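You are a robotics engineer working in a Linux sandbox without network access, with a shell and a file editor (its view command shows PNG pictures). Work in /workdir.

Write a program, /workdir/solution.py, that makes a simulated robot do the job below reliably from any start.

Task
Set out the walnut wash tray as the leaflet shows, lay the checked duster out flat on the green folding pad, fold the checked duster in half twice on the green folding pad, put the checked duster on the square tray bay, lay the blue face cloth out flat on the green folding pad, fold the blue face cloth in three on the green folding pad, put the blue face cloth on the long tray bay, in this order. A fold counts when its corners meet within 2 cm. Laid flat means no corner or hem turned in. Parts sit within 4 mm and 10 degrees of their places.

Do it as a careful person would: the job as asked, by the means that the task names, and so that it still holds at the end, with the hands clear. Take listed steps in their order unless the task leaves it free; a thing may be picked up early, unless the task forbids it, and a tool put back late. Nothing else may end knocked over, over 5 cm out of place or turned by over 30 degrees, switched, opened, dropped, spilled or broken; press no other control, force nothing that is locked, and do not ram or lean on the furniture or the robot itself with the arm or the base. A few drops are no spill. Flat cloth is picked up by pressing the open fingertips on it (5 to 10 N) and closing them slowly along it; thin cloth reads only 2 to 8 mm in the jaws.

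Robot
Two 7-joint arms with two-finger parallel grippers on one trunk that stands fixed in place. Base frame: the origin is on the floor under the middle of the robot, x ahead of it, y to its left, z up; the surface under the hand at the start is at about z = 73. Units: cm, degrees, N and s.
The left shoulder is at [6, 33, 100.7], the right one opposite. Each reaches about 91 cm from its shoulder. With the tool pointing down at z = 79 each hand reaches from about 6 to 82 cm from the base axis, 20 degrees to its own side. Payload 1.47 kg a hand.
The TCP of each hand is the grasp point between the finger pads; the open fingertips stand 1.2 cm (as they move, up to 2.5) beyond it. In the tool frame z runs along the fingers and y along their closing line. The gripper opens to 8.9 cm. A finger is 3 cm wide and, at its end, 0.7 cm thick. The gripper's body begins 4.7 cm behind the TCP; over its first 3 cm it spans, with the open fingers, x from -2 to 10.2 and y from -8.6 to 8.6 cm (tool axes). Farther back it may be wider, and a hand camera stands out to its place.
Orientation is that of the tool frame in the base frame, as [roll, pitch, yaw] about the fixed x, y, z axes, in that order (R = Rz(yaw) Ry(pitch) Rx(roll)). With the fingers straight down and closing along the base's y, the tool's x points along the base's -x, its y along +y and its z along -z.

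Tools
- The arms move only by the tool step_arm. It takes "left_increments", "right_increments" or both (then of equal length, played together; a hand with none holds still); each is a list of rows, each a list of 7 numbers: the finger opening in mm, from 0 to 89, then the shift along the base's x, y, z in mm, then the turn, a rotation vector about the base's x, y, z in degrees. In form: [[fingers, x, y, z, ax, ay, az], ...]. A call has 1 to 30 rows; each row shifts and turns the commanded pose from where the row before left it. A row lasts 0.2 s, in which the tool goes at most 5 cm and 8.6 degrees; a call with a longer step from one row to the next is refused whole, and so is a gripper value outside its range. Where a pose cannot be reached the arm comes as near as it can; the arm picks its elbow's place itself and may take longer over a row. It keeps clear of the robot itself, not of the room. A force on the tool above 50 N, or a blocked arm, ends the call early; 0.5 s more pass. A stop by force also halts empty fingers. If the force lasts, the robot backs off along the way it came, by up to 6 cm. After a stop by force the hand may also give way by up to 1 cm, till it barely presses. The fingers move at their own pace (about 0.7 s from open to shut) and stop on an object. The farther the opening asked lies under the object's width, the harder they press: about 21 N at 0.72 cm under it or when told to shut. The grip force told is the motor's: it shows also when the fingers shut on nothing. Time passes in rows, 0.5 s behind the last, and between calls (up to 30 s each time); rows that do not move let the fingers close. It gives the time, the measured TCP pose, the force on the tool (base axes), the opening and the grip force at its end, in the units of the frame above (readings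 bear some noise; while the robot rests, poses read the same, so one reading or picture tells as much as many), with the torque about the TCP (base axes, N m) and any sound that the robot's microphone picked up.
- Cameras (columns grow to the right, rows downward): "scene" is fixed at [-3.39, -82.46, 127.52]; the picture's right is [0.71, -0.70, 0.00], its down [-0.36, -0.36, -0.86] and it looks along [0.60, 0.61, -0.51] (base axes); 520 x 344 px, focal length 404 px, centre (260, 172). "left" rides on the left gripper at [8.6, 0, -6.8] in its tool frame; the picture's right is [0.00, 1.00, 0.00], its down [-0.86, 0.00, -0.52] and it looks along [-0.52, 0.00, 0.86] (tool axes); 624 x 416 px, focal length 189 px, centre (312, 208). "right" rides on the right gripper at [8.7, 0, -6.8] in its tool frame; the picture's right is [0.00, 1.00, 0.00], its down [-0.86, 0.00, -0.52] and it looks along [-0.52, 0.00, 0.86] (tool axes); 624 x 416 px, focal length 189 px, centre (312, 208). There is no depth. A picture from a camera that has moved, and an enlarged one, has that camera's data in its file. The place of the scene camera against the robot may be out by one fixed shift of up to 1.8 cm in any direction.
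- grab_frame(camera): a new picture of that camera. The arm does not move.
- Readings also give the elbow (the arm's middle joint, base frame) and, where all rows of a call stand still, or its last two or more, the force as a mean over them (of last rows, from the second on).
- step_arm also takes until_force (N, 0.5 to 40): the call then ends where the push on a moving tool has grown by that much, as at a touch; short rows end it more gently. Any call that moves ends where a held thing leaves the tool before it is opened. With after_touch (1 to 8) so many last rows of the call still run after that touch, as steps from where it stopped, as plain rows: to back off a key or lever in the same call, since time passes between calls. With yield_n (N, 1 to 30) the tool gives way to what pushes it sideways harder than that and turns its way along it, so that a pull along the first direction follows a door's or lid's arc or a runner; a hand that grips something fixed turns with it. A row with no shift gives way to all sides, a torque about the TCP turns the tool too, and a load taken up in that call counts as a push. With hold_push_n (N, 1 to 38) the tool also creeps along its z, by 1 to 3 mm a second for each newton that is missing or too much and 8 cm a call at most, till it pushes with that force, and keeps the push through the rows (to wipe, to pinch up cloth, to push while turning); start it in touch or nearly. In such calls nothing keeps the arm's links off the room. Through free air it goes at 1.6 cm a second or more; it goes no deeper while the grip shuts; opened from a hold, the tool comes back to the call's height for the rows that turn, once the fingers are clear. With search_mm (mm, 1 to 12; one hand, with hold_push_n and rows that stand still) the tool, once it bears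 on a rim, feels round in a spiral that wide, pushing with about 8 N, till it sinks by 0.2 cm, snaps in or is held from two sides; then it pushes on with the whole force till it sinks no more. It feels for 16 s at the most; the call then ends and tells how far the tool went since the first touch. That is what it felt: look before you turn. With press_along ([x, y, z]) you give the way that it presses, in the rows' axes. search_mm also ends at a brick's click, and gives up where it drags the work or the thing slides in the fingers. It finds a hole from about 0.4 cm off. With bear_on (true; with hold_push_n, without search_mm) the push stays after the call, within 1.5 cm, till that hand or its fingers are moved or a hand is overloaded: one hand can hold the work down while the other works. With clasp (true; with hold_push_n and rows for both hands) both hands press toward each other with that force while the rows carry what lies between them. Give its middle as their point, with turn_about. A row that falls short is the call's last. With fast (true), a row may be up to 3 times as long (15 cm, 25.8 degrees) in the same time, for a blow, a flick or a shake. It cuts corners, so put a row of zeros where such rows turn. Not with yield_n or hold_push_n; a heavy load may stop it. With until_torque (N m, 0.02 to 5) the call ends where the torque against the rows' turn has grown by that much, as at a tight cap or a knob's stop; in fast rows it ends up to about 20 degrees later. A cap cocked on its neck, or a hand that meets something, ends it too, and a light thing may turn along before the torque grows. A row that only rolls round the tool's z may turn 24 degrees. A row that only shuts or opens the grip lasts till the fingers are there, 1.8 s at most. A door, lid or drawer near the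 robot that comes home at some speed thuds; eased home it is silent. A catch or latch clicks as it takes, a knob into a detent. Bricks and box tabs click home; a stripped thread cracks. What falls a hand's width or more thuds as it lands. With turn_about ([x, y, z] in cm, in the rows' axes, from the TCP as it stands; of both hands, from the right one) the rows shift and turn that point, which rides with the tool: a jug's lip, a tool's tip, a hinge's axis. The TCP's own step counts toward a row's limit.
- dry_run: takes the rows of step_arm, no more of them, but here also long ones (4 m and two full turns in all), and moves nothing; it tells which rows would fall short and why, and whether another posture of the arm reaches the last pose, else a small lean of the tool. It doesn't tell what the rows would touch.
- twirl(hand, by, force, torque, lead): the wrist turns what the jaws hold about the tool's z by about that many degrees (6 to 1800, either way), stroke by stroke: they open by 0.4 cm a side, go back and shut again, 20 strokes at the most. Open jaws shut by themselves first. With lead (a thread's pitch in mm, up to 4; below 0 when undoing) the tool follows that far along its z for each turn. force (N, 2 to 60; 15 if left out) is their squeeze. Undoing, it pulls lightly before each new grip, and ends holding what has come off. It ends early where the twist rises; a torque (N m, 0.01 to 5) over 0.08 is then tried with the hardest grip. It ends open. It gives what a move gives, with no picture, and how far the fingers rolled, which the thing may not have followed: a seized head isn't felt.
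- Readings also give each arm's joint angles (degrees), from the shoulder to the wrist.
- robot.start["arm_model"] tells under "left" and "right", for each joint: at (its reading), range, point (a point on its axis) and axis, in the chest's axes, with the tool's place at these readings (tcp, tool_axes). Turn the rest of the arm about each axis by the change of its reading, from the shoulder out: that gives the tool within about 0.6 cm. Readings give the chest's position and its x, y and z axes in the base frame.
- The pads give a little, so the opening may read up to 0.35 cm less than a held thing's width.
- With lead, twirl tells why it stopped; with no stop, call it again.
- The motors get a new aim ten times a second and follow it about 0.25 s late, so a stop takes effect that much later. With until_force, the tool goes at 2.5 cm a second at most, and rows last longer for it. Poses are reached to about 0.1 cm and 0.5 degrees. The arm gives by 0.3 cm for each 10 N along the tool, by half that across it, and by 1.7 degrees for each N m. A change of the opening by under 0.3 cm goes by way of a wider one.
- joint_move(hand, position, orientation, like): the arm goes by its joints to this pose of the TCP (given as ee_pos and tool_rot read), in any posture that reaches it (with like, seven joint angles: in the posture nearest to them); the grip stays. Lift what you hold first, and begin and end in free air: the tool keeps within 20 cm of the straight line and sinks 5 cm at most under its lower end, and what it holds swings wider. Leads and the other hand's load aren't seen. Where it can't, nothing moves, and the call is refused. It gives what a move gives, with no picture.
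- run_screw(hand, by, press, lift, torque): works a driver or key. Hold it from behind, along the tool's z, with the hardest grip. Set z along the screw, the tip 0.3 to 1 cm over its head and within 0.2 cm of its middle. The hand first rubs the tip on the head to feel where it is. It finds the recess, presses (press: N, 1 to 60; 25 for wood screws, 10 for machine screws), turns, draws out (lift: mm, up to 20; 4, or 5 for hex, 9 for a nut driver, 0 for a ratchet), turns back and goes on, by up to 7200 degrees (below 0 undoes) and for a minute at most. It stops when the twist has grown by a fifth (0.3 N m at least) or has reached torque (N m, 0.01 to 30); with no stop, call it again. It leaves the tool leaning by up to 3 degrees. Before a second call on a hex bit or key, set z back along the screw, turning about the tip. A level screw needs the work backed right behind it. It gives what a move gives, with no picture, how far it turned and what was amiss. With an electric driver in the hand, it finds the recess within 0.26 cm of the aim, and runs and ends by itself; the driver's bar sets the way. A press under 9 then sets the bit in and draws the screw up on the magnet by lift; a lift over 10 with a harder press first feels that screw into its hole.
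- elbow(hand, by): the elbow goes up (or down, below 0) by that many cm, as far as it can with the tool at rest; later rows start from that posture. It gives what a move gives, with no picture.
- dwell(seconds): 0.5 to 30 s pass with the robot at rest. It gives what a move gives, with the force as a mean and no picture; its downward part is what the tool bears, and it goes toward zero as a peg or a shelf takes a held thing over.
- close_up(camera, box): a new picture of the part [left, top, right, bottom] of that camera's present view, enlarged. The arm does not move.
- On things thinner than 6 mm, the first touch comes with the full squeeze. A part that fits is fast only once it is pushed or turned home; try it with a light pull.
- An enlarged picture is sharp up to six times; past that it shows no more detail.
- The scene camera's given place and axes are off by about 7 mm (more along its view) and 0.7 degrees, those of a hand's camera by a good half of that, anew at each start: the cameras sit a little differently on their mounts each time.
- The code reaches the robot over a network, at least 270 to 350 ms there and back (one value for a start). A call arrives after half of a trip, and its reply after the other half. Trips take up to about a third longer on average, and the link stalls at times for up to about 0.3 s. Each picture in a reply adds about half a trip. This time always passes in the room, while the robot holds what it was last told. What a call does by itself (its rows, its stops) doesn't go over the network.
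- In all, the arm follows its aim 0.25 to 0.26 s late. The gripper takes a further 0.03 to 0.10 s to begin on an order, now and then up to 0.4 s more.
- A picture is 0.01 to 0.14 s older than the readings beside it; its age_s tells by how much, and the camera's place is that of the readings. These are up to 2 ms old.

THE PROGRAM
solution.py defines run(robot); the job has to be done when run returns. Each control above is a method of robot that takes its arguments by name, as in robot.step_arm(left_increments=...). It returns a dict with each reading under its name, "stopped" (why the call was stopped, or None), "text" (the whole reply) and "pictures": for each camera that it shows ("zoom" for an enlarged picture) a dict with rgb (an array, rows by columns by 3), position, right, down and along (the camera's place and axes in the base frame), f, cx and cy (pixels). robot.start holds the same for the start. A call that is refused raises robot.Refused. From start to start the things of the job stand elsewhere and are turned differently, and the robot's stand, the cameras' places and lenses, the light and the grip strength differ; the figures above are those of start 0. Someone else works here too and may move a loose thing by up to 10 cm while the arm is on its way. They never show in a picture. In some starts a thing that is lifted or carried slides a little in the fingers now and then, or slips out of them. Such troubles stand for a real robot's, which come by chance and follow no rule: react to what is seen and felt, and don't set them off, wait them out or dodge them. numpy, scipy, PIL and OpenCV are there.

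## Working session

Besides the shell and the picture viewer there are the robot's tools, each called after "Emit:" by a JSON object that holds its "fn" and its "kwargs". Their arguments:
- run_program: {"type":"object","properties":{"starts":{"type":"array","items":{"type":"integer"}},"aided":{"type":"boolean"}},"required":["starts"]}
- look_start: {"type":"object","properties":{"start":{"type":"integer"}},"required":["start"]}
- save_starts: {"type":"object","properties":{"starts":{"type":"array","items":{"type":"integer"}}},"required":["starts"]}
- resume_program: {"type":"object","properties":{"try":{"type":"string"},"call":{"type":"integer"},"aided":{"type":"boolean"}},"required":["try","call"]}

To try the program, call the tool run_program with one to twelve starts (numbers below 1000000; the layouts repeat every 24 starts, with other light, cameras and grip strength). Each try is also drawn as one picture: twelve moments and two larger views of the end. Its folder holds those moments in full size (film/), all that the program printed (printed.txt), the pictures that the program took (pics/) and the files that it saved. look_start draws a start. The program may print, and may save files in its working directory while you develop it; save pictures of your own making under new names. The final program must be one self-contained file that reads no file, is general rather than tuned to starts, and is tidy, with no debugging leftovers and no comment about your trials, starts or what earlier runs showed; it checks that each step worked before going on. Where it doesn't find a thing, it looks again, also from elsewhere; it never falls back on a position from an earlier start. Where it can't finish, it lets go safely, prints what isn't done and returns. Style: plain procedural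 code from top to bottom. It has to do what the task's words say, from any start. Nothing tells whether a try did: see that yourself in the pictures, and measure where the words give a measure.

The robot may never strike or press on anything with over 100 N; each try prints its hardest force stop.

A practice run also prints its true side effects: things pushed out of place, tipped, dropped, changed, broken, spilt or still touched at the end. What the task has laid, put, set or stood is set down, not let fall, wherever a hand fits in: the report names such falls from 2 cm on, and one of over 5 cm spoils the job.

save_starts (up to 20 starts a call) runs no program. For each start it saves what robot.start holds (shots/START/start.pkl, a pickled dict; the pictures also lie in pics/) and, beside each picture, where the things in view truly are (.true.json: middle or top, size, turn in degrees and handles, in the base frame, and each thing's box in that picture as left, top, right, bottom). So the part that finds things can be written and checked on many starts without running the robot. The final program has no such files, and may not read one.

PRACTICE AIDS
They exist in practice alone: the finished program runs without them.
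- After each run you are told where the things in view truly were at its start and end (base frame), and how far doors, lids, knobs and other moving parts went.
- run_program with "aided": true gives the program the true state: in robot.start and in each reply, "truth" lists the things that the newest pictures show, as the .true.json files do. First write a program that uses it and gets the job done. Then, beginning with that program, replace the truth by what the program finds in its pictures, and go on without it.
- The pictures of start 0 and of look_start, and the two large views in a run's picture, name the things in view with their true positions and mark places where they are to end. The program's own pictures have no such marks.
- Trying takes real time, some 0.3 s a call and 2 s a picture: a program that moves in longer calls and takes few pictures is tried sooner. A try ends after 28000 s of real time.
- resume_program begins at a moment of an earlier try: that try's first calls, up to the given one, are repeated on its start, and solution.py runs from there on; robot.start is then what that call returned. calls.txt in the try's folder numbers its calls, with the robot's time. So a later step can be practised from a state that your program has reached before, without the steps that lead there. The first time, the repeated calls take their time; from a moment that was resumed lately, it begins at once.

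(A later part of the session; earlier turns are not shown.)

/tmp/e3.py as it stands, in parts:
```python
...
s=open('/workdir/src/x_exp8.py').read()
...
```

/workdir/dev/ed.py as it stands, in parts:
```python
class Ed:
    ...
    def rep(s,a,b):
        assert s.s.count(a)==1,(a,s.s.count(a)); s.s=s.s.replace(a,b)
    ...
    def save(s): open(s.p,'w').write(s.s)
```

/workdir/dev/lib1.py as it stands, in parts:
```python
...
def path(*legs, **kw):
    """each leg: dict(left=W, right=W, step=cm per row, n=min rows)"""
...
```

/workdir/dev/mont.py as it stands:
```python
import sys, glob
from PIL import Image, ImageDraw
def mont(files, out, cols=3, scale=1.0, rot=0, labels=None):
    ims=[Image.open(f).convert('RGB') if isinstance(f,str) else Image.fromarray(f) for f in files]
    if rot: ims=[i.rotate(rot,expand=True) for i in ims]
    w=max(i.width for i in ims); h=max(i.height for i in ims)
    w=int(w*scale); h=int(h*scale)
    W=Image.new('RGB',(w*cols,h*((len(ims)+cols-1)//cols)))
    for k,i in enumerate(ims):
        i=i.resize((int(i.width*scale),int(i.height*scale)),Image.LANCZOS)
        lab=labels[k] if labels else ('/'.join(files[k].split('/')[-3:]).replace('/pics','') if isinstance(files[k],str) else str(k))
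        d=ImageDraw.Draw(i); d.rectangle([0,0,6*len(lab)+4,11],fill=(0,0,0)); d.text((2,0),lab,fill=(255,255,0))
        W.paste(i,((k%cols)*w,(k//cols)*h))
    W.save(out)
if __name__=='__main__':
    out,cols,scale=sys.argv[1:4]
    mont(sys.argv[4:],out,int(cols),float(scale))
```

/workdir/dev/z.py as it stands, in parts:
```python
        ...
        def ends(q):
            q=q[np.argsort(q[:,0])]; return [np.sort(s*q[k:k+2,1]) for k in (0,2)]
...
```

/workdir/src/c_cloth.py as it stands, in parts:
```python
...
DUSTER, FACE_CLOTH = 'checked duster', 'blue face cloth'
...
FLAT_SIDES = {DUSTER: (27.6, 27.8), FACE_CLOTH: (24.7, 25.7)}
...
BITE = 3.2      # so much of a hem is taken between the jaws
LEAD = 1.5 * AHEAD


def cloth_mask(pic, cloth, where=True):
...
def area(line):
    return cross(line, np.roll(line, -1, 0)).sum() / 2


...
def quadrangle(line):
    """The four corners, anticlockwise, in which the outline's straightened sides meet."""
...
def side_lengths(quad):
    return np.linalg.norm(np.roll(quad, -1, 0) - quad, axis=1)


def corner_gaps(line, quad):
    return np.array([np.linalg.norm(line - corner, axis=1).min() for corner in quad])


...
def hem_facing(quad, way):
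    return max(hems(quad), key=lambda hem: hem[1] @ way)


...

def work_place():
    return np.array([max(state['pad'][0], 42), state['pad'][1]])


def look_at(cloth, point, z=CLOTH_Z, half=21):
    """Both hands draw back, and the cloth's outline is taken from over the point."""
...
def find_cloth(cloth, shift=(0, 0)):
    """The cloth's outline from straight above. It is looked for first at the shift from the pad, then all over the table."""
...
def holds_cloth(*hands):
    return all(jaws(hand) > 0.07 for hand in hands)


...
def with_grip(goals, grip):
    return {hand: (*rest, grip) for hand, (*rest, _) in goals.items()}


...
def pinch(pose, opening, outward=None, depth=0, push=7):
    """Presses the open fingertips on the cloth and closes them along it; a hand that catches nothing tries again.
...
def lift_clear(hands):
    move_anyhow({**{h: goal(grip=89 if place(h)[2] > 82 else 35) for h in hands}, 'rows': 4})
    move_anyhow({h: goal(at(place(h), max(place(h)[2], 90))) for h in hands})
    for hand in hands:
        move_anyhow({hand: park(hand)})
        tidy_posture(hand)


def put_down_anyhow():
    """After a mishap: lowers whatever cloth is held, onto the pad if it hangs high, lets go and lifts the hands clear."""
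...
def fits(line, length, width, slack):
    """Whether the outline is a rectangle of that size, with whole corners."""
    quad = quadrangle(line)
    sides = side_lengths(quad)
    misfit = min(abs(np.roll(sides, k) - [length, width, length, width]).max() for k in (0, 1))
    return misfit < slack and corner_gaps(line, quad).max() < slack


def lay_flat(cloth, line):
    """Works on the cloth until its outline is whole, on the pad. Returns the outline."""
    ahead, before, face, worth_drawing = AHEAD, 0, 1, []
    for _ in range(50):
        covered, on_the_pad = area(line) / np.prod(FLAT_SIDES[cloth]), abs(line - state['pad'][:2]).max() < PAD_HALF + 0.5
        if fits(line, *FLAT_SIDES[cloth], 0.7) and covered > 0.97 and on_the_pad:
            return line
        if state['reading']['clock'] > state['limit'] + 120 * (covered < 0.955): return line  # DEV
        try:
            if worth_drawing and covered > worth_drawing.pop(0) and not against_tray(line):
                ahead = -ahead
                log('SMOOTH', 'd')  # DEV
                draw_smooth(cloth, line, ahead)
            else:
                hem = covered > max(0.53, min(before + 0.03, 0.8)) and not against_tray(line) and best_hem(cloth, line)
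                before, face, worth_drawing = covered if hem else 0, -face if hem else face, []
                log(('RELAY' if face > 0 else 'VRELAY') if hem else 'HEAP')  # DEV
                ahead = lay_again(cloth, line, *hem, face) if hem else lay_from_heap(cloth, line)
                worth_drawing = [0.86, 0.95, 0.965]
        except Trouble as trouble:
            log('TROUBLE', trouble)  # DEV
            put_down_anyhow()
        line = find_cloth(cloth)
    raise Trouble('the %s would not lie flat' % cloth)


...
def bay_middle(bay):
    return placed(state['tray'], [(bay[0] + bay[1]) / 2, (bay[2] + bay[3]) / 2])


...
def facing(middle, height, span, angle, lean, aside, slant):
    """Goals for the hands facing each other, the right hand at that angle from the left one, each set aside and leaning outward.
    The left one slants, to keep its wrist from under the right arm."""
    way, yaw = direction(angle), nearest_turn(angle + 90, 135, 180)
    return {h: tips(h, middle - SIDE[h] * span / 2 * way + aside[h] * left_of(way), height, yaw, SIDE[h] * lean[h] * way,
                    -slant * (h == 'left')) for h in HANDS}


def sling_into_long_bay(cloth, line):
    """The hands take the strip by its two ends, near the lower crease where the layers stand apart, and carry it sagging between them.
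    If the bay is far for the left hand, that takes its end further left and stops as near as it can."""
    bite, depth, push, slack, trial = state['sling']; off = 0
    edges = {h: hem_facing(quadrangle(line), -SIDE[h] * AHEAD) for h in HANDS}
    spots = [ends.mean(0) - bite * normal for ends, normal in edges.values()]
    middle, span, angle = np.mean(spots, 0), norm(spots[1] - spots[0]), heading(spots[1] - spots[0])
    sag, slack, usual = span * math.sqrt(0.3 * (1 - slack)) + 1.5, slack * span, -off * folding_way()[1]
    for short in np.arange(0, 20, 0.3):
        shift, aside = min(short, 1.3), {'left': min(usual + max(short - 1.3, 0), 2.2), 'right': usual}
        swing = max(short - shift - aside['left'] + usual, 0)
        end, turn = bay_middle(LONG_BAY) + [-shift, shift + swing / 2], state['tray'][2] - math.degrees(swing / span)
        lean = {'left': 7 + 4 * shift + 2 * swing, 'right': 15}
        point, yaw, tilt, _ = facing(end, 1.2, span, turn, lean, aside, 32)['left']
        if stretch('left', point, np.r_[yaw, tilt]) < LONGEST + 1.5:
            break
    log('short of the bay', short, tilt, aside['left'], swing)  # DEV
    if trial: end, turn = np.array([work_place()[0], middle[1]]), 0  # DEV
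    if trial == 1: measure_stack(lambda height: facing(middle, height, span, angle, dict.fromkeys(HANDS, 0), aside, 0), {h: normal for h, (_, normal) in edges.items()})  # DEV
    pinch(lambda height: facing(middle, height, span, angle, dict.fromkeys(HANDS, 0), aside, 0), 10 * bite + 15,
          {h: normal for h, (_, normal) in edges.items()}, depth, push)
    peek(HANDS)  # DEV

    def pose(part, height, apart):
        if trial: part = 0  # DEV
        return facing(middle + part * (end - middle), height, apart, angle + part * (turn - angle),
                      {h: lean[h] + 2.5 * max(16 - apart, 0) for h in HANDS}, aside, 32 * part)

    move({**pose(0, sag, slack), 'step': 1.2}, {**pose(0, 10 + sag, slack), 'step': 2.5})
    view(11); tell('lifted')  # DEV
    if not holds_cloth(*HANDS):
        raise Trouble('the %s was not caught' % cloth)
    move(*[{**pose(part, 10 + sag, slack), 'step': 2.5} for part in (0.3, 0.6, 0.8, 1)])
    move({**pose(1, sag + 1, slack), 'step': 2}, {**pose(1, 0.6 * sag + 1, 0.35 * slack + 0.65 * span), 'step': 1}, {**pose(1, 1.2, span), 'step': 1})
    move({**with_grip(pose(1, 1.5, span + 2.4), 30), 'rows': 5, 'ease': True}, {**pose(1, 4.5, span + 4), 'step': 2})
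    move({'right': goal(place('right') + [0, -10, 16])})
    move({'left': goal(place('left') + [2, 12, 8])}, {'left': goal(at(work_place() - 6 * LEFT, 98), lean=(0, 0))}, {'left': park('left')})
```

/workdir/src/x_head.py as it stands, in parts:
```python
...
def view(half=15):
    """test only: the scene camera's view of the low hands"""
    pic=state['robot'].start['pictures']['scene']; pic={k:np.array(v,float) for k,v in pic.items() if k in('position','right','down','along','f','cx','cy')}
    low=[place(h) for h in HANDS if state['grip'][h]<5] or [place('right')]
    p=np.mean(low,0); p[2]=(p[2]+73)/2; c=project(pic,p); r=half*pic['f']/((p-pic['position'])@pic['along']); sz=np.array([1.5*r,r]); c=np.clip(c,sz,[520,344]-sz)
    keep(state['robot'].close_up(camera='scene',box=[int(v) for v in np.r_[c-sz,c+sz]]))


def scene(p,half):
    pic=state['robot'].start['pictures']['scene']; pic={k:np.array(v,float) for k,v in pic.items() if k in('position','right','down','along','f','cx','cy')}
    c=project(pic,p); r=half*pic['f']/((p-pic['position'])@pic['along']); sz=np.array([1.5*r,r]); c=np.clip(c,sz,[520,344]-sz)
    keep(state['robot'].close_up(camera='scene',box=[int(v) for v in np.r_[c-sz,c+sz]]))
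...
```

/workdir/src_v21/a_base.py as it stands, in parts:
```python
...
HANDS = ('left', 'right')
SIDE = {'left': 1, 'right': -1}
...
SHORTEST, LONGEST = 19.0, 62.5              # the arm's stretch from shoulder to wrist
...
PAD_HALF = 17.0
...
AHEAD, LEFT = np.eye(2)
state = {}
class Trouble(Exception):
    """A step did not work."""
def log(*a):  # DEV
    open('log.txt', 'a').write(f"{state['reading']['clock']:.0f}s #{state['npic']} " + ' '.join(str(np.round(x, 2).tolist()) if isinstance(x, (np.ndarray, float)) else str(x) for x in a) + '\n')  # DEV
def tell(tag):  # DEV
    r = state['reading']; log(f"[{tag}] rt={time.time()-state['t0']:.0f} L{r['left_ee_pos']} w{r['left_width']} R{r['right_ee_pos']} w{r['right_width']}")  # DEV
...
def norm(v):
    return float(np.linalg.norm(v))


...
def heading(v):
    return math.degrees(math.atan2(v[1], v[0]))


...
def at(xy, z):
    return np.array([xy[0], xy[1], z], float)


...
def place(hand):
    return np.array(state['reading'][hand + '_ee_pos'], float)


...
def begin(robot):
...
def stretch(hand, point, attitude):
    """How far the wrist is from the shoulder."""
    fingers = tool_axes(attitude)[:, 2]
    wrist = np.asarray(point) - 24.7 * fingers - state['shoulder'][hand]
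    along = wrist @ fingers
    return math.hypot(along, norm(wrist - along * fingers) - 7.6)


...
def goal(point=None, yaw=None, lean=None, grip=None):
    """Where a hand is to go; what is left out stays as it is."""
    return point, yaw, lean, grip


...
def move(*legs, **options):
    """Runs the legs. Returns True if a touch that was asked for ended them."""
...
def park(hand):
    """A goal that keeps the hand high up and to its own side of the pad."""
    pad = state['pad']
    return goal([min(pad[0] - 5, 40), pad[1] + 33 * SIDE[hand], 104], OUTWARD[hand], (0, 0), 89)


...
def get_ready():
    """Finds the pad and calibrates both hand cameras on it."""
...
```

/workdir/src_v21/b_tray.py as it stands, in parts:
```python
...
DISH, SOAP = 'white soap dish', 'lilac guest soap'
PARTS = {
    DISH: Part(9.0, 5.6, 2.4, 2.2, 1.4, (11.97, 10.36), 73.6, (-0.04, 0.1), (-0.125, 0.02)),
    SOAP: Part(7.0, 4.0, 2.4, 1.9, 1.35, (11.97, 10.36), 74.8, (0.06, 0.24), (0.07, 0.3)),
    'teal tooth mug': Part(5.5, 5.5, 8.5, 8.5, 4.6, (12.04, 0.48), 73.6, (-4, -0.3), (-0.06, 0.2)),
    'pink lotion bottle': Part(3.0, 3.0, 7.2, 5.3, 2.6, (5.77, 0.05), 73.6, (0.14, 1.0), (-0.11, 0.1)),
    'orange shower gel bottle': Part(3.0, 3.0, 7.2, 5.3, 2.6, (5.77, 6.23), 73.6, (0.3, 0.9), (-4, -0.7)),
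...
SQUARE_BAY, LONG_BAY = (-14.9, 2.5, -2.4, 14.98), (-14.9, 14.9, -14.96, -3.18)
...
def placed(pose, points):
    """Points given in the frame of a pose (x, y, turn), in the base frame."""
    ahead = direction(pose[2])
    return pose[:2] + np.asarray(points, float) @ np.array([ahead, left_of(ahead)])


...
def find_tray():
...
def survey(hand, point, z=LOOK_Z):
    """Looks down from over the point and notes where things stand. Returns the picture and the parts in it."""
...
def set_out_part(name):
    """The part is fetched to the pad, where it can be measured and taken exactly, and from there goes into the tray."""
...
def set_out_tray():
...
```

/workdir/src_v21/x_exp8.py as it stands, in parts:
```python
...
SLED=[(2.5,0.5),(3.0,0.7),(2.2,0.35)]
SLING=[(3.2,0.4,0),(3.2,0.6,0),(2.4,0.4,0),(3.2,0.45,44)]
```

View /workdir/dev/m.png

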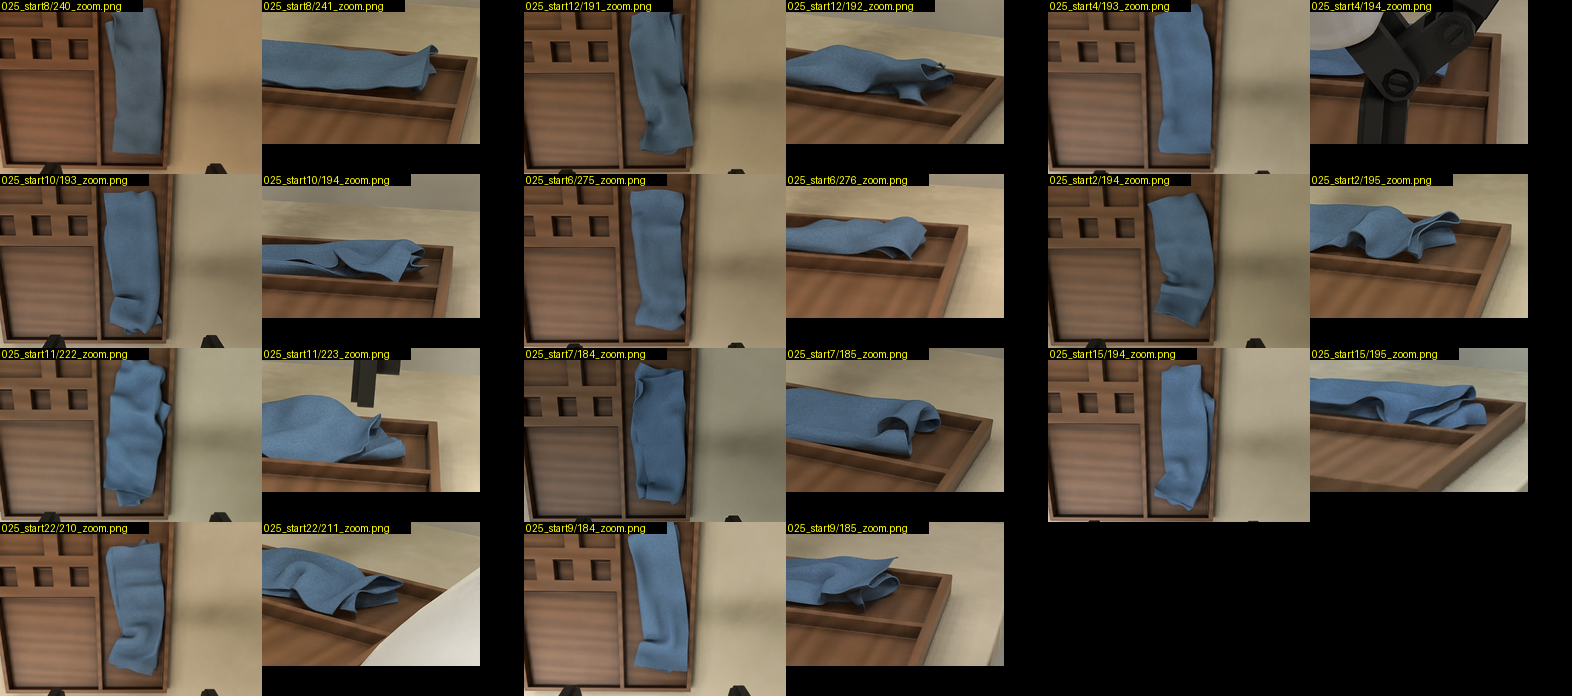

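```bash
cd /workdir; cp -r src src_v22; cat dev/ed.py; python3 - <<'E'
import sys; sys.path.insert(0,'dev')
from ed import Ed
e=Ed('c_cloth.py')
e.rep('''    ahead, before, face, worth_drawing = AHEAD, 0, 1, []
    for _ in range(50):
        covered, on_the_pad = area(line) / np.prod(FLAT_SIDES[cloth]), abs(line - state['pad'][:2]).max() < PAD_HALF + 0.5
        if fits(line, *FLAT_SIDES[cloth], 0.7) and covered > 0.97 and on_the_pad:
            return line
        if state['reading']['clock'] > state['limit'] + 120 * (covered < 0.955): return line  # DEV
''','''    ahead, before, face, worth_drawing = AHEAD, 0, 1, []
    while time_used() < 1.5:
        covered, on_the_pad = area(line) / np.prod(FLAT_SIDES[cloth]), abs(line - state['pad'][:2]).max() < PAD_HALF + 0.5
        if fits(line, *FLAT_SIDES[cloth], 0.7 + 0.4 * time_used()) and covered > 0.97 - 0.01 * time_used() and on_the_pad:
            return line
''')
e.rep('''def work_place():''','''def time_used():
    """The share that has passed of the time that is spent on bettering one cloth."""
    return (state['reading']['clock'] - state['begun']) / PATIENCE


def work_place():''')
e.rep('''LEAD = 1.5 * AHEAD
''','''LEAD = 1.5 * AHEAD
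PATIENCE = 900  # s
''')
old=e.s[e.s.index('def sling_into_long_bay'):]
new='''def sling_into_long_bay(cloth, line):
    """The hands take the strip by its two ends and carry it sagging between them.
    If the bay is far for the left hand, that takes its end further left and stops as near as it can. Returns by how much it stays short."""
    edges = {h: hem_facing(quadrangle(line), -SIDE[h] * AHEAD) for h in HANDS}
    spots = [ends.mean(0) - 4.2 * normal for ends, normal in edges.values()]
    middle, span, angle = np.mean(spots, 0), norm(spots[1] - spots[0]), heading(spots[1] - spots[0])
    sag, slack = 0.19 * span + 1.5, 0.88 * span
    for short in np.arange(0, 20, 0.3):
        shift, aside = min(short, 1.3), {'left': np.clip(short - 1.3, 0, 2.2), 'right': 0}
        swing = short - shift - aside['left']
        end, turn = bay_middle(LONG_BAY) + [-shift, shift + swing / 2], state['tray'][2] - math.degrees(swing / span)
        lean = {'left': 7 + 4 * shift + 2 * swing, 'right': 15}
        point, yaw, tilt, _ = facing(end, 1.2, span, turn, lean, aside, 32)['left']
        if stretch('left', point, np.r_[yaw, tilt]) < LONGEST + 1.5:
            break
    log('short of the bay', short, tilt, aside['left'], swing)  # DEV
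    pinch(lambda height: facing(middle, height, span, angle, dict.fromkeys(HANDS, 0), aside, 0), 57,
          {h: normal for h, (_, normal) in edges.items()}, 0.25, 9)

    def pose(part, height, apart):
        return facing(middle + part * (end - middle), height, apart, angle + part * (turn - angle),
                      {h: lean[h] + 2.5 * max(16 - apart, 0) for h in HANDS}, aside, 32 * part)

    move({**pose(0, sag, slack), 'step': 1.2}, {**pose(0, 10 + sag, slack), 'step': 2.5})
    view(11); tell('lifted')  # DEV
    if not holds_cloth(*HANDS):
        raise Trouble('the %s was not caught' % cloth)
    move(*[{**pose(part, 10 + sag, slack), 'step': 2.5} for part in (0.3, 0.6, 0.8, 1)])
    move({**pose(1, sag + 1, slack), 'step': 2}, {**pose(1, 0.6 * sag + 1, 0.35 * slack + 0.65 * span), 'step': 1}, {**pose(1, 1.2, span), 'step': 1})
    move({**with_grip(pose(1, 1.5, span + 2.4), 30), 'rows': 5, 'ease': True}, {**pose(1, 4.5, span + 4), 'step': 2})
    move({'right': goal(place('right') + [0, -10, 16])})
    move({'left': goal(place('left') + [2, 12, 8])}, {'left': goal(at(work_place() - 6 * LEFT, 98), lean=(0, 0))}, {'left': park('left')})
    return swing
'''
e.rep(old,new)
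e.save()
E
cat > src/d_job.py <<'E'


# ---------------------------------------------------------------- the job

# heap: where from the pad it is looked for first; shortest, longest: bounds of the folded cloth's four sides, in rising order.
Folding = namedtuple('Folding', 'heap fold put bay shortest longest least_area')
FOLDINGS = {
    DUSTER: Folding((2, 26), fold_in_four, draw_into_square_bay, SQUARE_BAY, [13.0] * 4, [15.2] * 4, 183),
    FACE_CLOTH: Folding((14, 30), fold_in_three, sling_into_long_bay, LONG_BAY, [7.3, 7.3, 23, 23], [9.2, 9.5, 26.8, 26.8], 190),
}


def untidiness(cloth, line):
    """By how many cm the outline is worse than that of a folded cloth whose corners meet."""
    folding, quad = FOLDINGS[cloth], quadrangle(line)
    sides = np.sort(side_lengths(quad))
    return max(*(folding.shortest - sides), *(sides - folding.longest), corner_gaps(line, quad).max() - 1.3,
               (folding.least_area - area(line)) / 20)


def overhang(line, bay):
    local = placed(np.r_[0, 0, -state['tray'][2]], line - state['tray'][:2])
    return max((bay[::2] - local).max(), (local - bay[1::2]).max())


def fold_and_put_away(cloth):
    """Lays the cloth flat, folds it and puts it on its bay, and begins again when one of these comes out badly.
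    Returns what is amiss in the end, or None."""
    folding, look = FOLDINGS[cloth], FOLDINGS[cloth].heap
    state['begun'] = state['reading']['clock']
    while True:
        line = lay_flat(cloth, find_cloth(cloth, look))
        look = 0, 0
        try:
            log('FOLD', cloth)  # DEV
            folding.fold(cloth, line)
            line = find_cloth(cloth)
            log('FOLDED', float(untidiness(cloth, line))); scene(at(line.mean(0), 74), 9 if cloth == DUSTER else 11)  # DEV
            if untidiness(cloth, line) > 0.6 * time_used() and time_used() < 1:
                continue
            find_tray()
            short = folding.put(cloth, line) or 0
            look = bay_middle(folding.bay) - state['pad'][:2]
            line = look_at(cloth, bay_middle(folding.bay), 74.2, 16)
            if line is None:
                raise Trouble('the %s is not seen on its bay' % cloth)
            untidy, outside = untidiness(cloth, line), overhang(line, folding.bay) - 1
            log('PUT', float(untidy), float(outside), float(short)); move({'right': park('right')}); scene(at(line.mean(0), 74.5), 9 if cloth == DUSTER else 11)  # DEV
            if max(untidy - 0.3, outside - short) < 0.8 * time_used() or time_used() > 1:
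                return 'the corners of the %s do not meet' % cloth if untidy > 1 else 'the %s sticks out of its bay' % cloth if outside > 1 else None
        except Trouble as trouble:
            log('TROUBLE', trouble)  # DEV
            put_down_anyhow()


def check_tray():
    """Looks whether the parts are still in their places, and sets back any that is not."""
    state.update(heaps=[], loose=[name for name in PARTS if name != DISH])
    find_tray()
    seen = survey('right', placed(state['tray'], (9, 7)), 100)[1]
    log('check', [(name.split()[0], name in seen and (state['parts'][name][:2] - placed(state['tray'], PARTS[name].place)).round(1).tolist()) for name in state['loose']])  # DEV
    for name in list(state['loose']):
        if name not in seen or norm(state['parts'][name][:2] - placed(state['tray'], PARTS[name].place)) > 0.6:
            set_out_part(name)


def run(robot):
    begin(robot)
    to_do = ['the wash tray', *FOLDINGS]
    try:
        get_ready()
        set_out_tray()
        to_do.pop(0)
        tell('tray')  # DEV
        for cloth in FOLDINGS:
            amiss = fold_and_put_away(cloth)
            if amiss:
                print('Not done:', amiss)
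            to_do.pop(0)
        check_tray()
    except (Trouble, robot.Refused) as trouble:
        print('Stopped:', trouble, '- not done:', ', '.join(to_do or ['the last check of the tray']))
    except Exception:  # DEV
        import traceback; log(traceback.format_exc()[-900:])  # DEV
    lift_clear(HANDS)
    tell('end'); pickle.dump(state['replies'], open('log.pkl', 'wb'))  # DEV
E
grep -v '^LAY\|^def layout\|v=np.array(state' src/x_head.py > src/y_dev.py; cat src/y_dev.py | cut -c1-120; cat dev/undef.py; sed -n 1,200p dev/mock.py | cut -c1-260
```

```text
class Ed:
    def __init__(s,p): s.p='/workdir/src/'+p; s.s=open(s.p).read()
    def rep(s,a,b):
        assert s.s.count(a)==1,(a,s.s.count(a)); s.s=s.s.replace(a,b)
    def fn(s,name,new):
        """replace a whole top-level function"""
        i=s.s.index('def '+name+'('); j=s.s.find('\n\n\n',i); j=len(s.s.rstrip('\n')) if j<0 else j
        if new: s.s=s.s[:i]+new.strip('\n')+s.s[j:]
        else: s.s=s.s[:i]+s.s[j+3:]
    def save(s): open(s.p,'w').write(s.s)
def peek(hands=('left',)):
    for h in hands: close_up(h, place(h)+2*axes(h)[:,2], 4.5)


def view(half=15):
    """test only: the scene camera's view of the low hands"""
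    pic=state['robot'].start['pictures']['scene']; pic={k:np.array(v,float) for k,v in pic.items() if k in('position','r
    low=[place(h) for h in HANDS if state['grip'][h]<5] or [place('right')]
    p=np.mean(low,0); p[2]=(p[2]+73)/2; c=project(pic,p); r=half*pic['f']/((p-pic['position'])@pic['along']); sz=np.arra
    keep(state['robot'].close_up(camera='scene',box=[int(v) for v in np.r_[c-sz,c+sz]]))


def scene(p,half):
    pic=state['robot'].start['pictures']['scene']; pic={k:np.array(v,float) for k,v in pic.items() if k in('position','r
    c=project(pic,p); r=half*pic['f']/((p-pic['position'])@pic['along']); sz=np.array([1.5*r,r]); c=np.clip(c,sz,[520,34
    keep(state['robot'].close_up(camera='scene',box=[int(v) for v in np.r_[c-sz,c+sz]]))
def attempt(f,*a):
    try: f(*a)
    except Exception as e:
        import traceback; log('TROUBLE', e, traceback.format_exc()[-300:].replace('\n','|')); put_down_anyhow()
import ast,builtins,sys
t=ast.parse(open('/workdir/solution.py').read())
defined=set(dir(builtins))
for n in ast.walk(t):
    if isinstance(n,(ast.FunctionDef,ast.ClassDef)): defined.add(n.name)
    if isinstance(n,ast.Name) and isinstance(n.ctx,ast.Store): defined.add(n.id)
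    if isinstance(n,ast.arg): defined.add(n.arg)
    if isinstance(n,ast.alias): defined.add((n.asname or n.name).split('.')[0])
    if isinstance(n,ast.ExceptHandler) and n.name: defined.add(n.name)
used={n.id for n in ast.walk(t) if isinstance(n,ast.Name) and isinstance(n.ctx,ast.Load)}
print('undefined',used-defined)
top=[n.name for n in t.body if isinstance(n,ast.FunctionDef)]+[x.id for n in t.body if isinstance(n,ast.Assign) for x in ast.walk(n) if isinstance(x,ast.Name) and isinstance(x.ctx,ast.Store)]
print('unused',[n for n in top if n not in used],'dups',[n for n in set(top) if top.count(n)>1])
import sys,pickle,numpy as np,os,traceback
sys.path.insert(0,'/workdir'); os.chdir('/tmp')
import solution as s
from scipy.spatial.transform import Rotation as R
s.log=lambda *a:print("   ",*a) if "short of" in str(a[0]) and a[1] else 0; s.tell=lambda *a:0; s.tidy_posture=lambda *a:0; s.peek=s.view=lambda *a:0
class Robot:
    class Refused(Exception): pass
    def __init__(r):
        r.start=pickle.load(open('/workdir/shots/0/start.pkl','rb')); r.r={k:v for k,v in r.start.items() if k not in('pictures','truth')}; r.notes={}; r.t=0
    def note(r,k,v,worst=max):
        key=(r.tag,k); r.notes[key]=worst(r.notes.get(key,v),v)
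    def step_arm(r,left_increments=None,right_increments=None,**o):
        rows={'left':left_increments,'right':right_increments}; n=len(left_increments or right_increments); assert 0<n<=30
        r.r=dict(r.r)
        for i in range(n):
            F={}
            for h in s.HANDS:
                if rows[h]:
                    w=np.array(rows[h][i]); assert np.isfinite(w).all() and np.linalg.norm(w[1:4])<=(150 if o.get('fast') else 50) and np.linalg.norm(w[4:])<=8.6
                    r.r[h+'_ee_pos']=(np.array(r.r[h+'_ee_pos'])+w[1:4]/10).tolist()
                    r.r[h+'_tool_rot']=(R.from_rotvec(w[4:],degrees=True)*R.from_euler('xyz',r.r[h+'_tool_rot'],degrees=True)).as_euler('xyz',degrees=True).tolist()
                    r.r[h+'_width']=max(w[0]/10,0.2)
                M=R.from_euler('xyz',r.r[h+'_tool_rot'],degrees=True).as_matrix(); p=np.array(r.r[h+'_ee_pos']); F[h]=p,M
                f=M[:,2]; lean=s.unit(f[:2])*np.degrees(np.arccos(min(1,-f[2]))); T=R.from_rotvec([-lean[1],lean[0],0],degrees=True).as_matrix()@M@s.FINGERS_DOWN
                att=np.r_[s.nearest_turn(s.heading(T[:,0]),s.state['attitude'][h][0],360),lean]
                st=s.stretch(h,p,att)
                if st>63.2: r.note(h[0]+'far',round(st,1))
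                if st<18.3: r.note(h[0]+'near',round(st,1),min)
                d=abs(s.nearest_turn(att[0]-s.bearing(h,p)-180,0,360))
                if d>170: r.note(h[0]+'wrist',round(d))
                if r.pts is not None:
                    c=s.clearance(p,att,r.r[h+'_width'],r.pts)
                    if c<1.0: r.note(h[0]+'clear',round(c,1),min)
                low=min((p+M@[x,y,z])[2] for x,y,z in ((11,2.5,-6.6),(11,-2.5,-6.6),(-6,2,-8.3),(-6,-2,-8.3),(0,6.5,-3.7),(0,-6.5,-3.7)))
                if low<74.7: r.note(h[0]+'low',round(low,1),min)
                if np.linalg.norm(lean)>48 and p[2]<80: r.note(h[0]+'lean',round(np.linalg.norm(lean)))
                F[h]=p,M,att
            pl,Ml,_=F['left']; G=np.array([pl+Ml@[x,y,z] for x,y,z in [(x,y,z) for x in(-6,0,11) for y in(-2,2) for z in(-8.3,-12)]+[(x,y,z) for x in(-3.3,3.3) for y in(-5.3,0,5.3) for z in (-4.7,-12,-20)]])
            c=s.clearance(F['right'][0],F['right'][2],r.r['right_width'],G)
            if c<2.5: r.note('hands',(round(float(c),1),F['left'][0].round().tolist(),F['left'][2].round().tolist(),F['right'][0].round().tolist(),F['right'][2].round().tolist()),min)
        r.t+=0.2*n+0.9
        return dict(r.r,text='ok',stopped=None,pictures={})
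def rect(c,a,b,turn=0):
    return s.placed(np.r_[c,turn],s.rectangle(-a/2,a/2,-b/2,b/2,0.1)[0])
for P in ((50.5,-11.5),(45.5,-6.5),(40.5,-6.5),(50.5,-1.5),(40.5,8.5),(45.5,3.5),(50.5,8.5)):
    r=Robot(); r.tag='start'; r.pts=None; s.begin(r); P=np.array(P); S=s.state
    S.update(pad=np.r_[P,0],tray=np.r_[P+[0,-36],0],heaps=[],leaflet=np.array([P+[31,-25],P+[31,20]]),flip={'left':0,'right':0})
    S['parts']={k:np.r_[P+[0,-36]+v.place,90] for k,v in s.PARTS.items()}
    s.move({h:s.park(h) for h in s.HANDS}); r.notes={}; r.pts=s.obstacles('tray'); W=s.work_place(); D,B=s.DUSTER,s.FACE_CLOTH
    s.close_up=lambda *a:None; s.picture=lambda h:None
    def low(h,c,d):
        top=s.place(s.OTHER[h]); s.move({h:s.goal(top+[0,8*s.SIDE[h],-33],s.OUTWARD[h],s.inward(h,70),0)}); return 36
    s.take_lowest_point=low
    def do(tag,f,*a):
        o=s.outline; s.outline=lambda *a:None; s.look_at(D,P); s.outline=o
        r.tag=tag; t=r.t
        try: f(*a)
        except Exception: print(tag,traceback.format_exc()[-400:])
        r.tag='look'; s.move({h:s.goal(s.at(s.place(h),max(s.place(h)[2],84))) for h in s.HANDS})
    e=np.array([max(P[0]-12,33),P[1]]); tri=np.array([e+[0,-18],e+[18,0],e+[0,18]])
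    s.outline=lambda *a: np.vstack([np.linspace(p,q,int(10*s.norm(q-p)),endpoint=False) for p,q in zip(tri,np.roll(tri,-1,0))])
    do('heap',s.lay_from_heap,D,rect(P+[-8,26],14,15,20))
    for k in range(4):
        L=rect(W,27,27,8); do('relay%d'%k,s.lay_again,D,L,*s.hems(s.quadrangle(L))[k],(1,-1)[k//2])
    for k in(1,-1): do('drag%d'%k,s.draw_smooth,D,rect(W-[3*k,0],27,27,3),k*s.AHEAD)
    S.update(zflip=180)
    s.cloth_end=lambda h,c,start,ahead:start+9*ahead
    do('book',s.fold_in_four,D,rect(W,28,28,3))
    for k,v in enumerate(((2.5,0.5,0),(3.0,0.7,0))):
        S['sled']=v; do('sled%d'%k,s.draw_into_square_bay,D,rect(np.array([max(P[0]-4,42)-1,P[1]+2]),14,14))
    do('Z',s.fold_in_three,B,rect(W,26,26,3))
    S['sling']=(4.2,0.2,9,0.9,0); do('slingS',s.sling_into_long_bay,B,rect(W+[2,5.5*(1 if P[1]<0 else -1)],25,8)); S['sling']=(4.2,0.2,9,0.7,0)
    do('slingL',s.sling_into_long_bay,B,rect(W+[2,5.5*(1 if P[1]<0 else -1)],25,8))
    for k,L in enumerate((rect(P+[-6.2,-29.7],14,14),rect(P+[0,-45],25,8))): do('redo%d'%k,s.pick_up_heap,L)
    do('anyhow',s.put_down_anyhow)
    T={}
    for (t,k),v in r.notes.items(): T.setdefault(t,[]).append(f'{k}={v}')
    for t,v in T.items(): print('  ',t,*v)
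```

```bash
cd /workdir; ls runs | sed 's/_.*//' | sort | uniq -c | tr '\n' ' '; echo; python3 - <<'E'
import re,glob
for f in sorted(glob.glob('runs/02[0-5]_start*/log.txt')):
    L=open(f).read().split('\n'); out=[]
    for i,l in enumerate(L):
        m=re.search(r'#(\d+) LOOK area (\d+) sides (\[.*?\]) gaps (\[.*?\])',l)
        if m and int(m.group(2))<290:
            prev=[x for x in L[max(0,i-8):i] if re.search('FOLD|SLED|SLING|HEAP|RELAY|SMOOTH|BLUE|ready',x)]
            tag=prev[-1].split()[2] if prev else '?'
            if tag in('FOLD','SLED'): out.append(f"{tag}#{m.group(1)} {m.group(2)} {m.group(3)} g{max(eval(m.group(4)))}")
    if out: print(f[5:-8],' | '.join(out))
E
```

```text
      1 003      10 004       1 005       6 006       8 007       8 008       1 009      12 010       1 011      12 012       1 013       8 014      12 015      12 016      12 017      12 018      12 019      12 020      12 021      12 022       1 023       1 024      12 025 
020_start0 FOLD#24 217 [14.1, 14.6, 16.5, 14.2] g1.4 | FOLD#28 221 [14.1, 14.7, 13.1, 18.6] g1.1 | FOLD#52 205 [7.8, 26.8, 7.9, 25.3] g0.5 | FOLD#57 223 [25.9, 9.5, 25.3, 8.5] g1.8
020_start1 FOLD#27 203 [14.4, 14.0, 14.4, 14.2] g0.4 | FOLD#31 192 [14.1, 13.7, 13.9, 13.7] g0.4 | FOLD#53 234 [9.6, 26.7, 8.5, 25.6] g1.0 | FOLD#58 198 [7.3, 26.8, 8.7, 24.0] g0.7
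020_start10 FOLD#26 201 [13.2, 14.1, 15.3, 14.4] g0.9 | FOLD#30 209 [14.4, 14.1, 12.7, 18.4] g2.6 | FOLD#45 209 [7.9, 25.5, 8.3, 26.4] g0.6 | FOLD#50 203 [7.6, 23.8, 9.4, 25.6] g1.4
020_start12 FOLD#30 164 [11.3, 13.9, 12.3, 14.3] g0.9 | FOLD#34 157 [13.5, 11.0, 14.0, 12.9] g2.2 | FOLD#53 241 [25.1, 9.6, 25.0, 9.8] g0.4
020_start13 FOLD#27 191 [13.7, 14.4, 14.4, 13.5] g1.5 | FOLD#31 203 [13.6, 13.9, 14.0, 16.2] g1.0 | FOLD#50 213 [25.5, 9.2, 24.2, 8.1] g0.7 | FOLD#55 189 [9.1, 23.8, 8.5, 23.1] g2.5
020_start15 FOLD#33 207 [14.2, 13.9, 15.0, 14.5] g1.1 | FOLD#37 178 [12.9, 14.3, 13.8, 12.8] g0.9
020_start16 FOLD#30 202 [14.0, 13.9, 14.7, 14.4] g1.2 | FOLD#34 191 [12.9, 14.1, 13.6, 15.3] g1.4
020_start2 FOLD#32 204 [13.8, 13.8, 15.1, 14.6] g0.6 | FOLD#36 201 [12.8, 12.5, 15.2, 18.0] g3.0 | FOLD#52 204 [24.8, 8.2, 25.8, 8.1] g0.4
020_start22 FOLD#25 200 [14.2, 13.5, 14.4, 14.6] g0.6 | FOLD#29 198 [13.5, 14.1, 14.5, 14.2] g0.9 | FOLD#49 235 [24.7, 9.5, 24.9, 9.5] g0.3 | FOLD#54 216 [10.8, 24.9, 7.9, 23.8] g2.2
020_start3 FOLD#35 204 [14.4, 13.4, 14.8, 14.8] g0.9 | FOLD#39 193 [14.0, 13.6, 14.1, 13.9] g0.3 | FOLD#57 240 [25.1, 9.5, 25.0, 9.7] g0.4 | FOLD#62 190 [25.2, 8.1, 23.0, 8.2] g1.5
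020_start6 FOLD#32 203 [14.0, 14.1, 14.7, 14.3] g0.8 | FOLD#36 195 [13.7, 14.0, 14.2, 14.1] g1.0 | FOLD#57 216 [26.7, 9.1, 26.0, 7.5] g1.6 | FOLD#62 213 [25.2, 8.2, 23.4, 10.8] g2.4
020_start9 FOLD#31 203 [14.3, 13.9, 14.4, 14.4] g0.3 | FOLD#35 189 [14.0, 13.8, 12.0, 15.9] g1.4 | FOLD#54 232 [26.1, 9.3, 25.6, 8.7] g0.3 | FOLD#59 193 [27.7, 8.0, 23.3, 8.0] g1.5
021_start0 FOLD#25 207 [14.8, 14.9, 14.1, 14.1] g1.2 | SLED#27 195 [14.0, 13.8, 14.1, 14.2] g1.0 | FOLD#42 204 [26.6, 7.8, 25.6, 7.9] g0.2
021_start10 FOLD#28 183 [14.3, 11.4, 14.7, 15.5] g1.2 | SLED#30 184 [13.8, 11.1, 15.5, 15.6] g1.7 | FOLD#46 227 [27.1, 8.0, 26.6, 9.1] g0.7
021_start12 FOLD#26 207 [14.7, 15.3, 13.6, 14.2] g0.7 | SLED#27 193 [14.2, 15.2, 13.9, 12.7] g0.8 | SLED#29 190 [12.9, 13.7, 14.9, 14.0] g0.8 | FOLD#49 221 [7.3, 26.1, 9.8, 25.5] g0.5
021_start15 SLED#38 194 [14.0, 14.4, 14.5, 12.9] g0.6 | SLED#40 190 [13.3, 14.2, 14.0, 13.9] g0.9 | FOLD#60 212 [26.8, 7.9, 26.7, 8.1] g0.9
021_start16 SLED#28 197 [14.2, 13.3, 14.1, 14.7] g0.7
021_start22 FOLD#26 202 [14.2, 14.4, 13.9, 14.4] g0.6 | SLED#28 196 [14.5, 13.9, 13.4, 14.5] g0.7 | FOLD#48 212 [26.3, 8.0, 27.0, 8.1] g1.4
021_start3 FOLD#41 206 [14.5, 13.6, 16.1, 13.9] g2.0 | SLED#42 193 [13.1, 13.0, 16.7, 13.7] g1.9 | SLED#44 197 [13.7, 13.8, 13.9, 15.2] g1.2
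021_start4 FOLD#69 184 [8.4, 22.1, 8.2, 22.9] g0.7
021_start5 FOLD#25 199 [15.1, 13.8, 14.1, 13.9] g1.0 | SLED#26 192 [14.5, 13.5, 14.4, 13.5] g1.0 | SLED#28 185 [13.3, 13.6, 14.1, 14.1] g1.5 | FOLD#48 222 [9.5, 25.1, 8.4, 24.8] g0.5
021_start6 FOLD#32 203 [14.3, 14.1, 14.5, 14.2] g0.8 | SLED#33 202 [14.2, 13.9, 14.7, 14.1] g1.0 | SLED#35 199 [13.9, 13.5, 14.5, 14.5] g0.9 | FOLD#54 207 [25.3, 8.1, 25.3, 8.4] g0.7
021_start7 FOLD#29 201 [14.3, 14.0, 14.3, 14.1] g0.3 | SLED#31 199 [14.6, 13.4, 13.9, 14.6] g1.0 | FOLD#46 231 [8.3, 25.3, 10.1, 25.7] g1.0
021_start8 FOLD#24 209 [14.0, 14.5, 14.6, 14.8] g0.6 | SLED#25 199 [13.1, 14.9, 14.2, 14.2] g0.4 | SLED#27 199 [14.6, 13.8, 13.7, 14.2] g0.2 | FOLD#57 225 [26.7, 8.7, 26.6, 9.0] g2.5
022_start0 FOLD#38 208 [25.7, 8.4, 24.8, 8.1] g0.5
022_start10 FOLD#26 224 [8.5, 26.3, 8.7, 26.0] g0.8 | FOLD#44 233 [24.8, 9.4, 25.2, 9.3] g0.3
022_start12 FOLD#29 201 [8.2, 25.2, 7.9, 25.0] g0.5 | FOLD#66 204 [25.8, 8.4, 24.5, 8.5] g2.0
022_start15 FOLD#45 200 [8.1, 24.7, 8.0, 25.2] g0.4
022_start2 FOLD#28 226 [9.3, 24.6, 8.8, 25.4] g0.4 | FOLD#46 211 [8.6, 26.1, 7.5, 26.1] g0.2
022_start3 FOLD#31 234 [26.4, 10.4, 26.0, 7.8] g2.1
022_start4 FOLD#39 216 [8.4, 26.4, 8.4, 25.4] g1.1
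022_start5 FOLD#31 200 [25.6, 8.0, 26.6, 7.5] g0.8 | FOLD#50 219 [7.5, 26.6, 9.2, 26.1] g0.7
022_start6 FOLD#29 223 [10.0, 25.8, 7.3, 26.1] g0.6 | FOLD#54 227 [10.3, 23.7, 8.2, 27.1] g0.9
022_start7 FOLD#33 246 [24.8, 9.9, 25.1, 9.9] g0.7
022_start9 FOLD#25 207 [25.5, 8.2, 25.0, 8.3] g0.6 | FOLD#49 198 [25.7, 8.1, 25.9, 7.4] g0.5
025_start10 FOLD#27 218 [8.1, 26.6, 8.5, 26.3] g0.8
025_start11 FOLD#33 210 [25.9, 8.6, 26.9, 7.7] g1.3
025_start12 FOLD#26 228 [10.1, 24.4, 8.1, 27.0] g1.1
025_start15 FOLD#27 222 [25.6, 9.2, 24.9, 8.5] g0.2
025_start2 FOLD#27 272 [7.1, 25.4, 15.1, 25.3] g1.7
025_start22 FOLD#34 233 [24.9, 8.5, 25.7, 10.3] g1.6
025_start4 FOLD#27 232 [10.4, 25.2, 8.2, 25.6] g0.9
025_start6 FOLD#46 226 [25.5, 9.9, 25.8, 7.9] g0.7
025_start7 FOLD#28 206 [8.5, 25.7, 7.7, 26.8] g1.4
025_start8 FOLD#36 213 [25.8, 8.5, 26.3, 8.2] g1.2
025_start9 FOLD#28 227 [9.7, 26.5, 7.4, 27.1] g0.7
```

```bash
cd /workdir; for s in 025_start12 025_start4 025_start6 025_start9 025_start22 025_start15 025_start8 025_start10 022_start7 022_start10 022_start12 022_start9; do echo "== $s"; grep -B2 -A4 " FOLD" runs/$s/log.txt | grep "LOOK\|far hem\|pinched" | head -4| sed 's/K \[.*//; s/rt=[0-9]* //' | cut -c1-150; done
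```

```text
== 025_start12
231s #23 LOOK area 624 sides [25.0, 25.8, 24.3, 25.2] gaps [0.2, 0.5, 0.7, 0.1] mid [-1.5, -0.4] 
248s #23 [pinched] L[60.04, -6.5, 75.94] w0.24 R[38.73, -5.81, 75.94] w0.24
250s #25 far hem [14.7, 12.1]
268s #26 LOOK area 228 sides [10.1, 24.4, 8.1, 27.0] gaps [1.1, 0.9, 0.8, 0.3] mid [-1.6, 4.1] 
== 025_start4
233s #24 LOOK area 620 sides [23.8, 25.5, 24.8, 25.7] gaps [0.4, 0.9, 0.1, 0.7] mid [1.8, 0.2] 
249s #24 [pinched] L[57.7, -5.89, 75.94] w0.26 R[37.3, -5.32, 75.96] w0.52
251s #26 far hem [13.8, 12.6]
268s #27 LOOK area 232 sides [10.4, 25.2, 8.2, 25.6] gaps [0.7, 0.9, 0.7, 0.4] mid [1.8, 4.6] 
== 025_start6
422s #43 LOOK area 522 sides [23.4, 23.8, 25.0, 19.3] gaps [1.7, 0.3, 0.2, 0.9] mid [4.7, -1.5] 
434s #43 [pinched] L[55.3, -11.5, 75.92] w0.23 R[35.16, -11.43, 75.95] w0.98
436s #45 far hem [12.2, 11.9]
454s #46 LOOK area 226 sides [25.5, 9.9, 25.8, 7.9] gaps [0.4, 0.7, 0.3, 0.1] mid [4.4, 2.5] 
== 025_start9
201s #25 LOOK area 629 sides [25.7, 24.6, 25.3, 24.6] gaps [0.2, 0.1, 0.4, 0.1] mid [-0.2, -0.6] 
217s #25 [pinched] L[50.95, -11.79, 75.94] w0.55 R[29.21, -10.47, 75.96] w0.25
218s #27 far hem [13.2, 11.5]
236s #28 LOOK area 227 sides [9.7, 26.5, 7.4, 27.1] gaps [0.6, 0.7, 0.1, 0.2] mid [-0.2, 3.4] 
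== 025_start22
242s #31 LOOK area 617 sides [24.1, 25.3, 24.6, 25.5] gaps [0.3, 0.2, 0.2, 0.2] mid [3.3, 0.2] 
261s #31 [pinched] L[43.44, 7.79, 75.96] w0.62 R[64.23, 8.24, 75.99] w0.62
263s #33 far hem [13.0, 14.1]
279s #34 LOOK area 233 sides [24.9, 8.5, 25.7, 10.3] gaps [0.3, 0.5, 0.5, 1.6] mid [3.3, -4.5] 
== 025_start15
233s #24 LOOK area 634 sides [24.4, 25.7, 24.8, 25.9] gaps [0.2, 0.5, 0.0, 0.4] mid [-1.9, -0.4] 
254s #24 [pinched] L[38.28, 12.87, 75.91] w0.28 R[59.32, 12.32, 75.95] w0.56
256s #26 far hem [13.9, 14.4]
272s #27 LOOK area 222 sides [25.6, 9.2, 24.9, 8.5] gaps [0.1, 0.2, 0.2, 0.2] mid [-2.2, -6.5] 
== 025_start8
355s #33 LOOK area 591 sides [24.5, 24.8, 22.5, 25.8] gaps [0.8, 1.5, 0.0, 0.8] mid [3.2, -0.5] 
371s #33 [pinched] L[39.36, 7.4, 75.97] w0.59 R[59.07, 6.95, 75.95] w0.56
373s #35 far hem [13.3, 13.6]
390s #36 LOOK area 213 sides [25.8, 8.5, 26.3, 8.2] gaps [0.1, 0.8, 0.3, 1.2] mid [2.7, -5.6] 
== 025_start10
238s #24 LOOK area 634 sides [24.7, 25.5, 24.7, 25.8] gaps [0.1, 0.0, 0.7, 0.1] mid [1.7, -0.0] 
251s #24 [pinched] L[36.5, 12.66, 75.94] w0.22 R[58.49, 13.01, 76.0] w0.8
253s #26 far hem [12.5, 11.4]
270s #27 LOOK area 218 sides [8.1, 26.6, 8.5, 26.3] gaps [0.1, 0.8, 0.8, 0.8] mid [1.8, -3.8] 
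== 022_start7
244s #26 LOOK area 619 sides [24.6, 25.1, 24.6, 25.3] gaps [0.2, 0.1, 0.3, 0.4] mid [-0.5, 0.2] 
256s #26 [pinched] L[34.35, 7.49, 75.95] w0.25 R[56.0, 8.09, 75.98] w0.08
273s #27 LOOK area 432 sides [24.8, 18.8, 26.5, 15.0] gaps [0.0, 0.1, 0.9, 0.3] mid [-1.0, -1.6] 
339s #30 LOOK area 621 sides [25.6, 24.1, 25.8, 24.3] gaps [0.3, 0.2, 0.2, 0.2] mid [2.3, -0.2] 
== 022_start10
218s #23 LOOK area 621 sides [24.1, 25.5, 24.7, 25.4] gaps [0.1, 0.0, 0.5, 0.0] mid [-0.1, -0.5] 
232s #23 [pinched] L[33.95, 10.87, 75.93] w0.25 R[55.9, 13.61, 75.94] w0.22
233s #25 far hem [13.1, 13.5]
254s #26 LOOK area 224 sides [8.5, 26.3, 8.7, 26.0] gaps [0.3, 0.1, 0.8, 0.2] mid [0.4, -6.4] 
== 022_start12
236s #26 LOOK area 627 sides [24.6, 25.3, 24.3, 26.1] gaps [0.4, 0.3, 0.3, 0.3] mid [-1.9, 0.1] 
252s #26 [pinched] L[59.18, -5.82, 75.95] w0.57 R[38.52, -5.64, 75.93] w0.24
253s #28 far hem [14.6, 13.6]
271s #29 LOOK area 201 sides [8.2, 25.2, 7.9, 25.0] gaps [0.2, 0.3, 0.1, 0.5] mid [-2.3, 6.0] 
== 022_start9
182s #22 LOOK area 622 sides [24.7, 25.1, 24.4, 25.5] gaps [0.3, 0.5, 0.1, 0.0] mid [-0.4, -0.6] 
194s #22 [pinched] L[50.38, -12.06, 75.99] w0.81 R[29.3, -10.56, 75.91] w0.23
196s #24 far hem [12.3, 13.6]
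214s #25 LOOK area 207 sides [25.5, 8.2, 25.0, 8.3] gaps [0.6, 0.6, 0.0, 0.1] mid [0.0, 4.3] 
```

```bash
cd /workdir; sed -n 1,40p dev/mm.py | cut -c1-200; python3 - <<'E'
import glob,cv2,numpy as np
items=[(25,12,26),(25,4,27),(25,9,28),(25,6,46),(25,22,34),(25,15,27),(22,7,33),(22,10,44),(20,12,53),(20,22,49),(20,3,57),(22,12,29)]
T=[]
for r,s,n in items:
    f=sorted(glob.glob(f'runs/{r:03d}_start{s}/pics/*.png')); 
    f=[x for x in f]; im=cv2.imread(f[n-1]); h,w=im.shape[:2]
    hsv=im.astype(float); m=(hsv[...,0]>hsv[...,2]*1.35)&(hsv[...,0]>hsv[...,1]*1.08)&(hsv[...,0]>60)
    m=cv2.morphologyEx(m.astype(np.uint8),cv2.MORPH_OPEN,np.ones((7,7),np.uint8)); ys,xs=np.nonzero(m); cx,cy=int(np.median(xs)),int((ys.min()+ys.max())/2)
    H=int((ys.max()-ys.min())*0.56); W=int(H*0.52); pad=cv2.copyMakeBorder(im,300,300,300,300,0); c=pad[300+cy-H:300+cy+H,300+cx-W:300+cx+W]
    c=cv2.resize(c,(250,480),interpolation=cv2.INTER_CUBIC); c=np.clip((c.astype(float)-40)*1.7,0,255).astype(np.uint8); cv2.putText(c,f'{r}/{s}',(2,14),0,0.5,(0,255,255),1); T.append(c)
cv2.imwrite('dev/m.png',np.vstack([np.hstack(T[:6]),np.hstack(T[6:])]))
E
```

```text
#!/usr/bin/env python3
"""mm.py cols scale run:idx,idx,a-b ...   (indices count the pngs of a run; negative from the end)"""
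import sys,glob,os
sys.path.insert(0,'/workdir/dev')
from mont import mont
out='/workdir/dev/m.png'
if os.path.exists(out): os.remove(out)
fs=[]
for a in sys.argv[3:]:
    if a.endswith('.png'):
        if os.path.exists(a): fs.append(a)
        continue
    run,ix=a.split(':'); r,s=run.split('/')
    F=sorted(glob.glob(f'/workdir/runs/{int(r):03d}_start{s}/pics/*.png'),key=lambda f:(int(os.path.basename(f).split('_')[0]),f))
    for i in ix.split(','):
        if '~' in i: a,b=i.split('~'); fs+=F[int(a):int(b) if b else None]
        elif -len(F)<=int(i)<len(F): fs.append(F[int(i)])
mont(fs,out,int(sys.argv[1]),float(sys.argv[2]))
```

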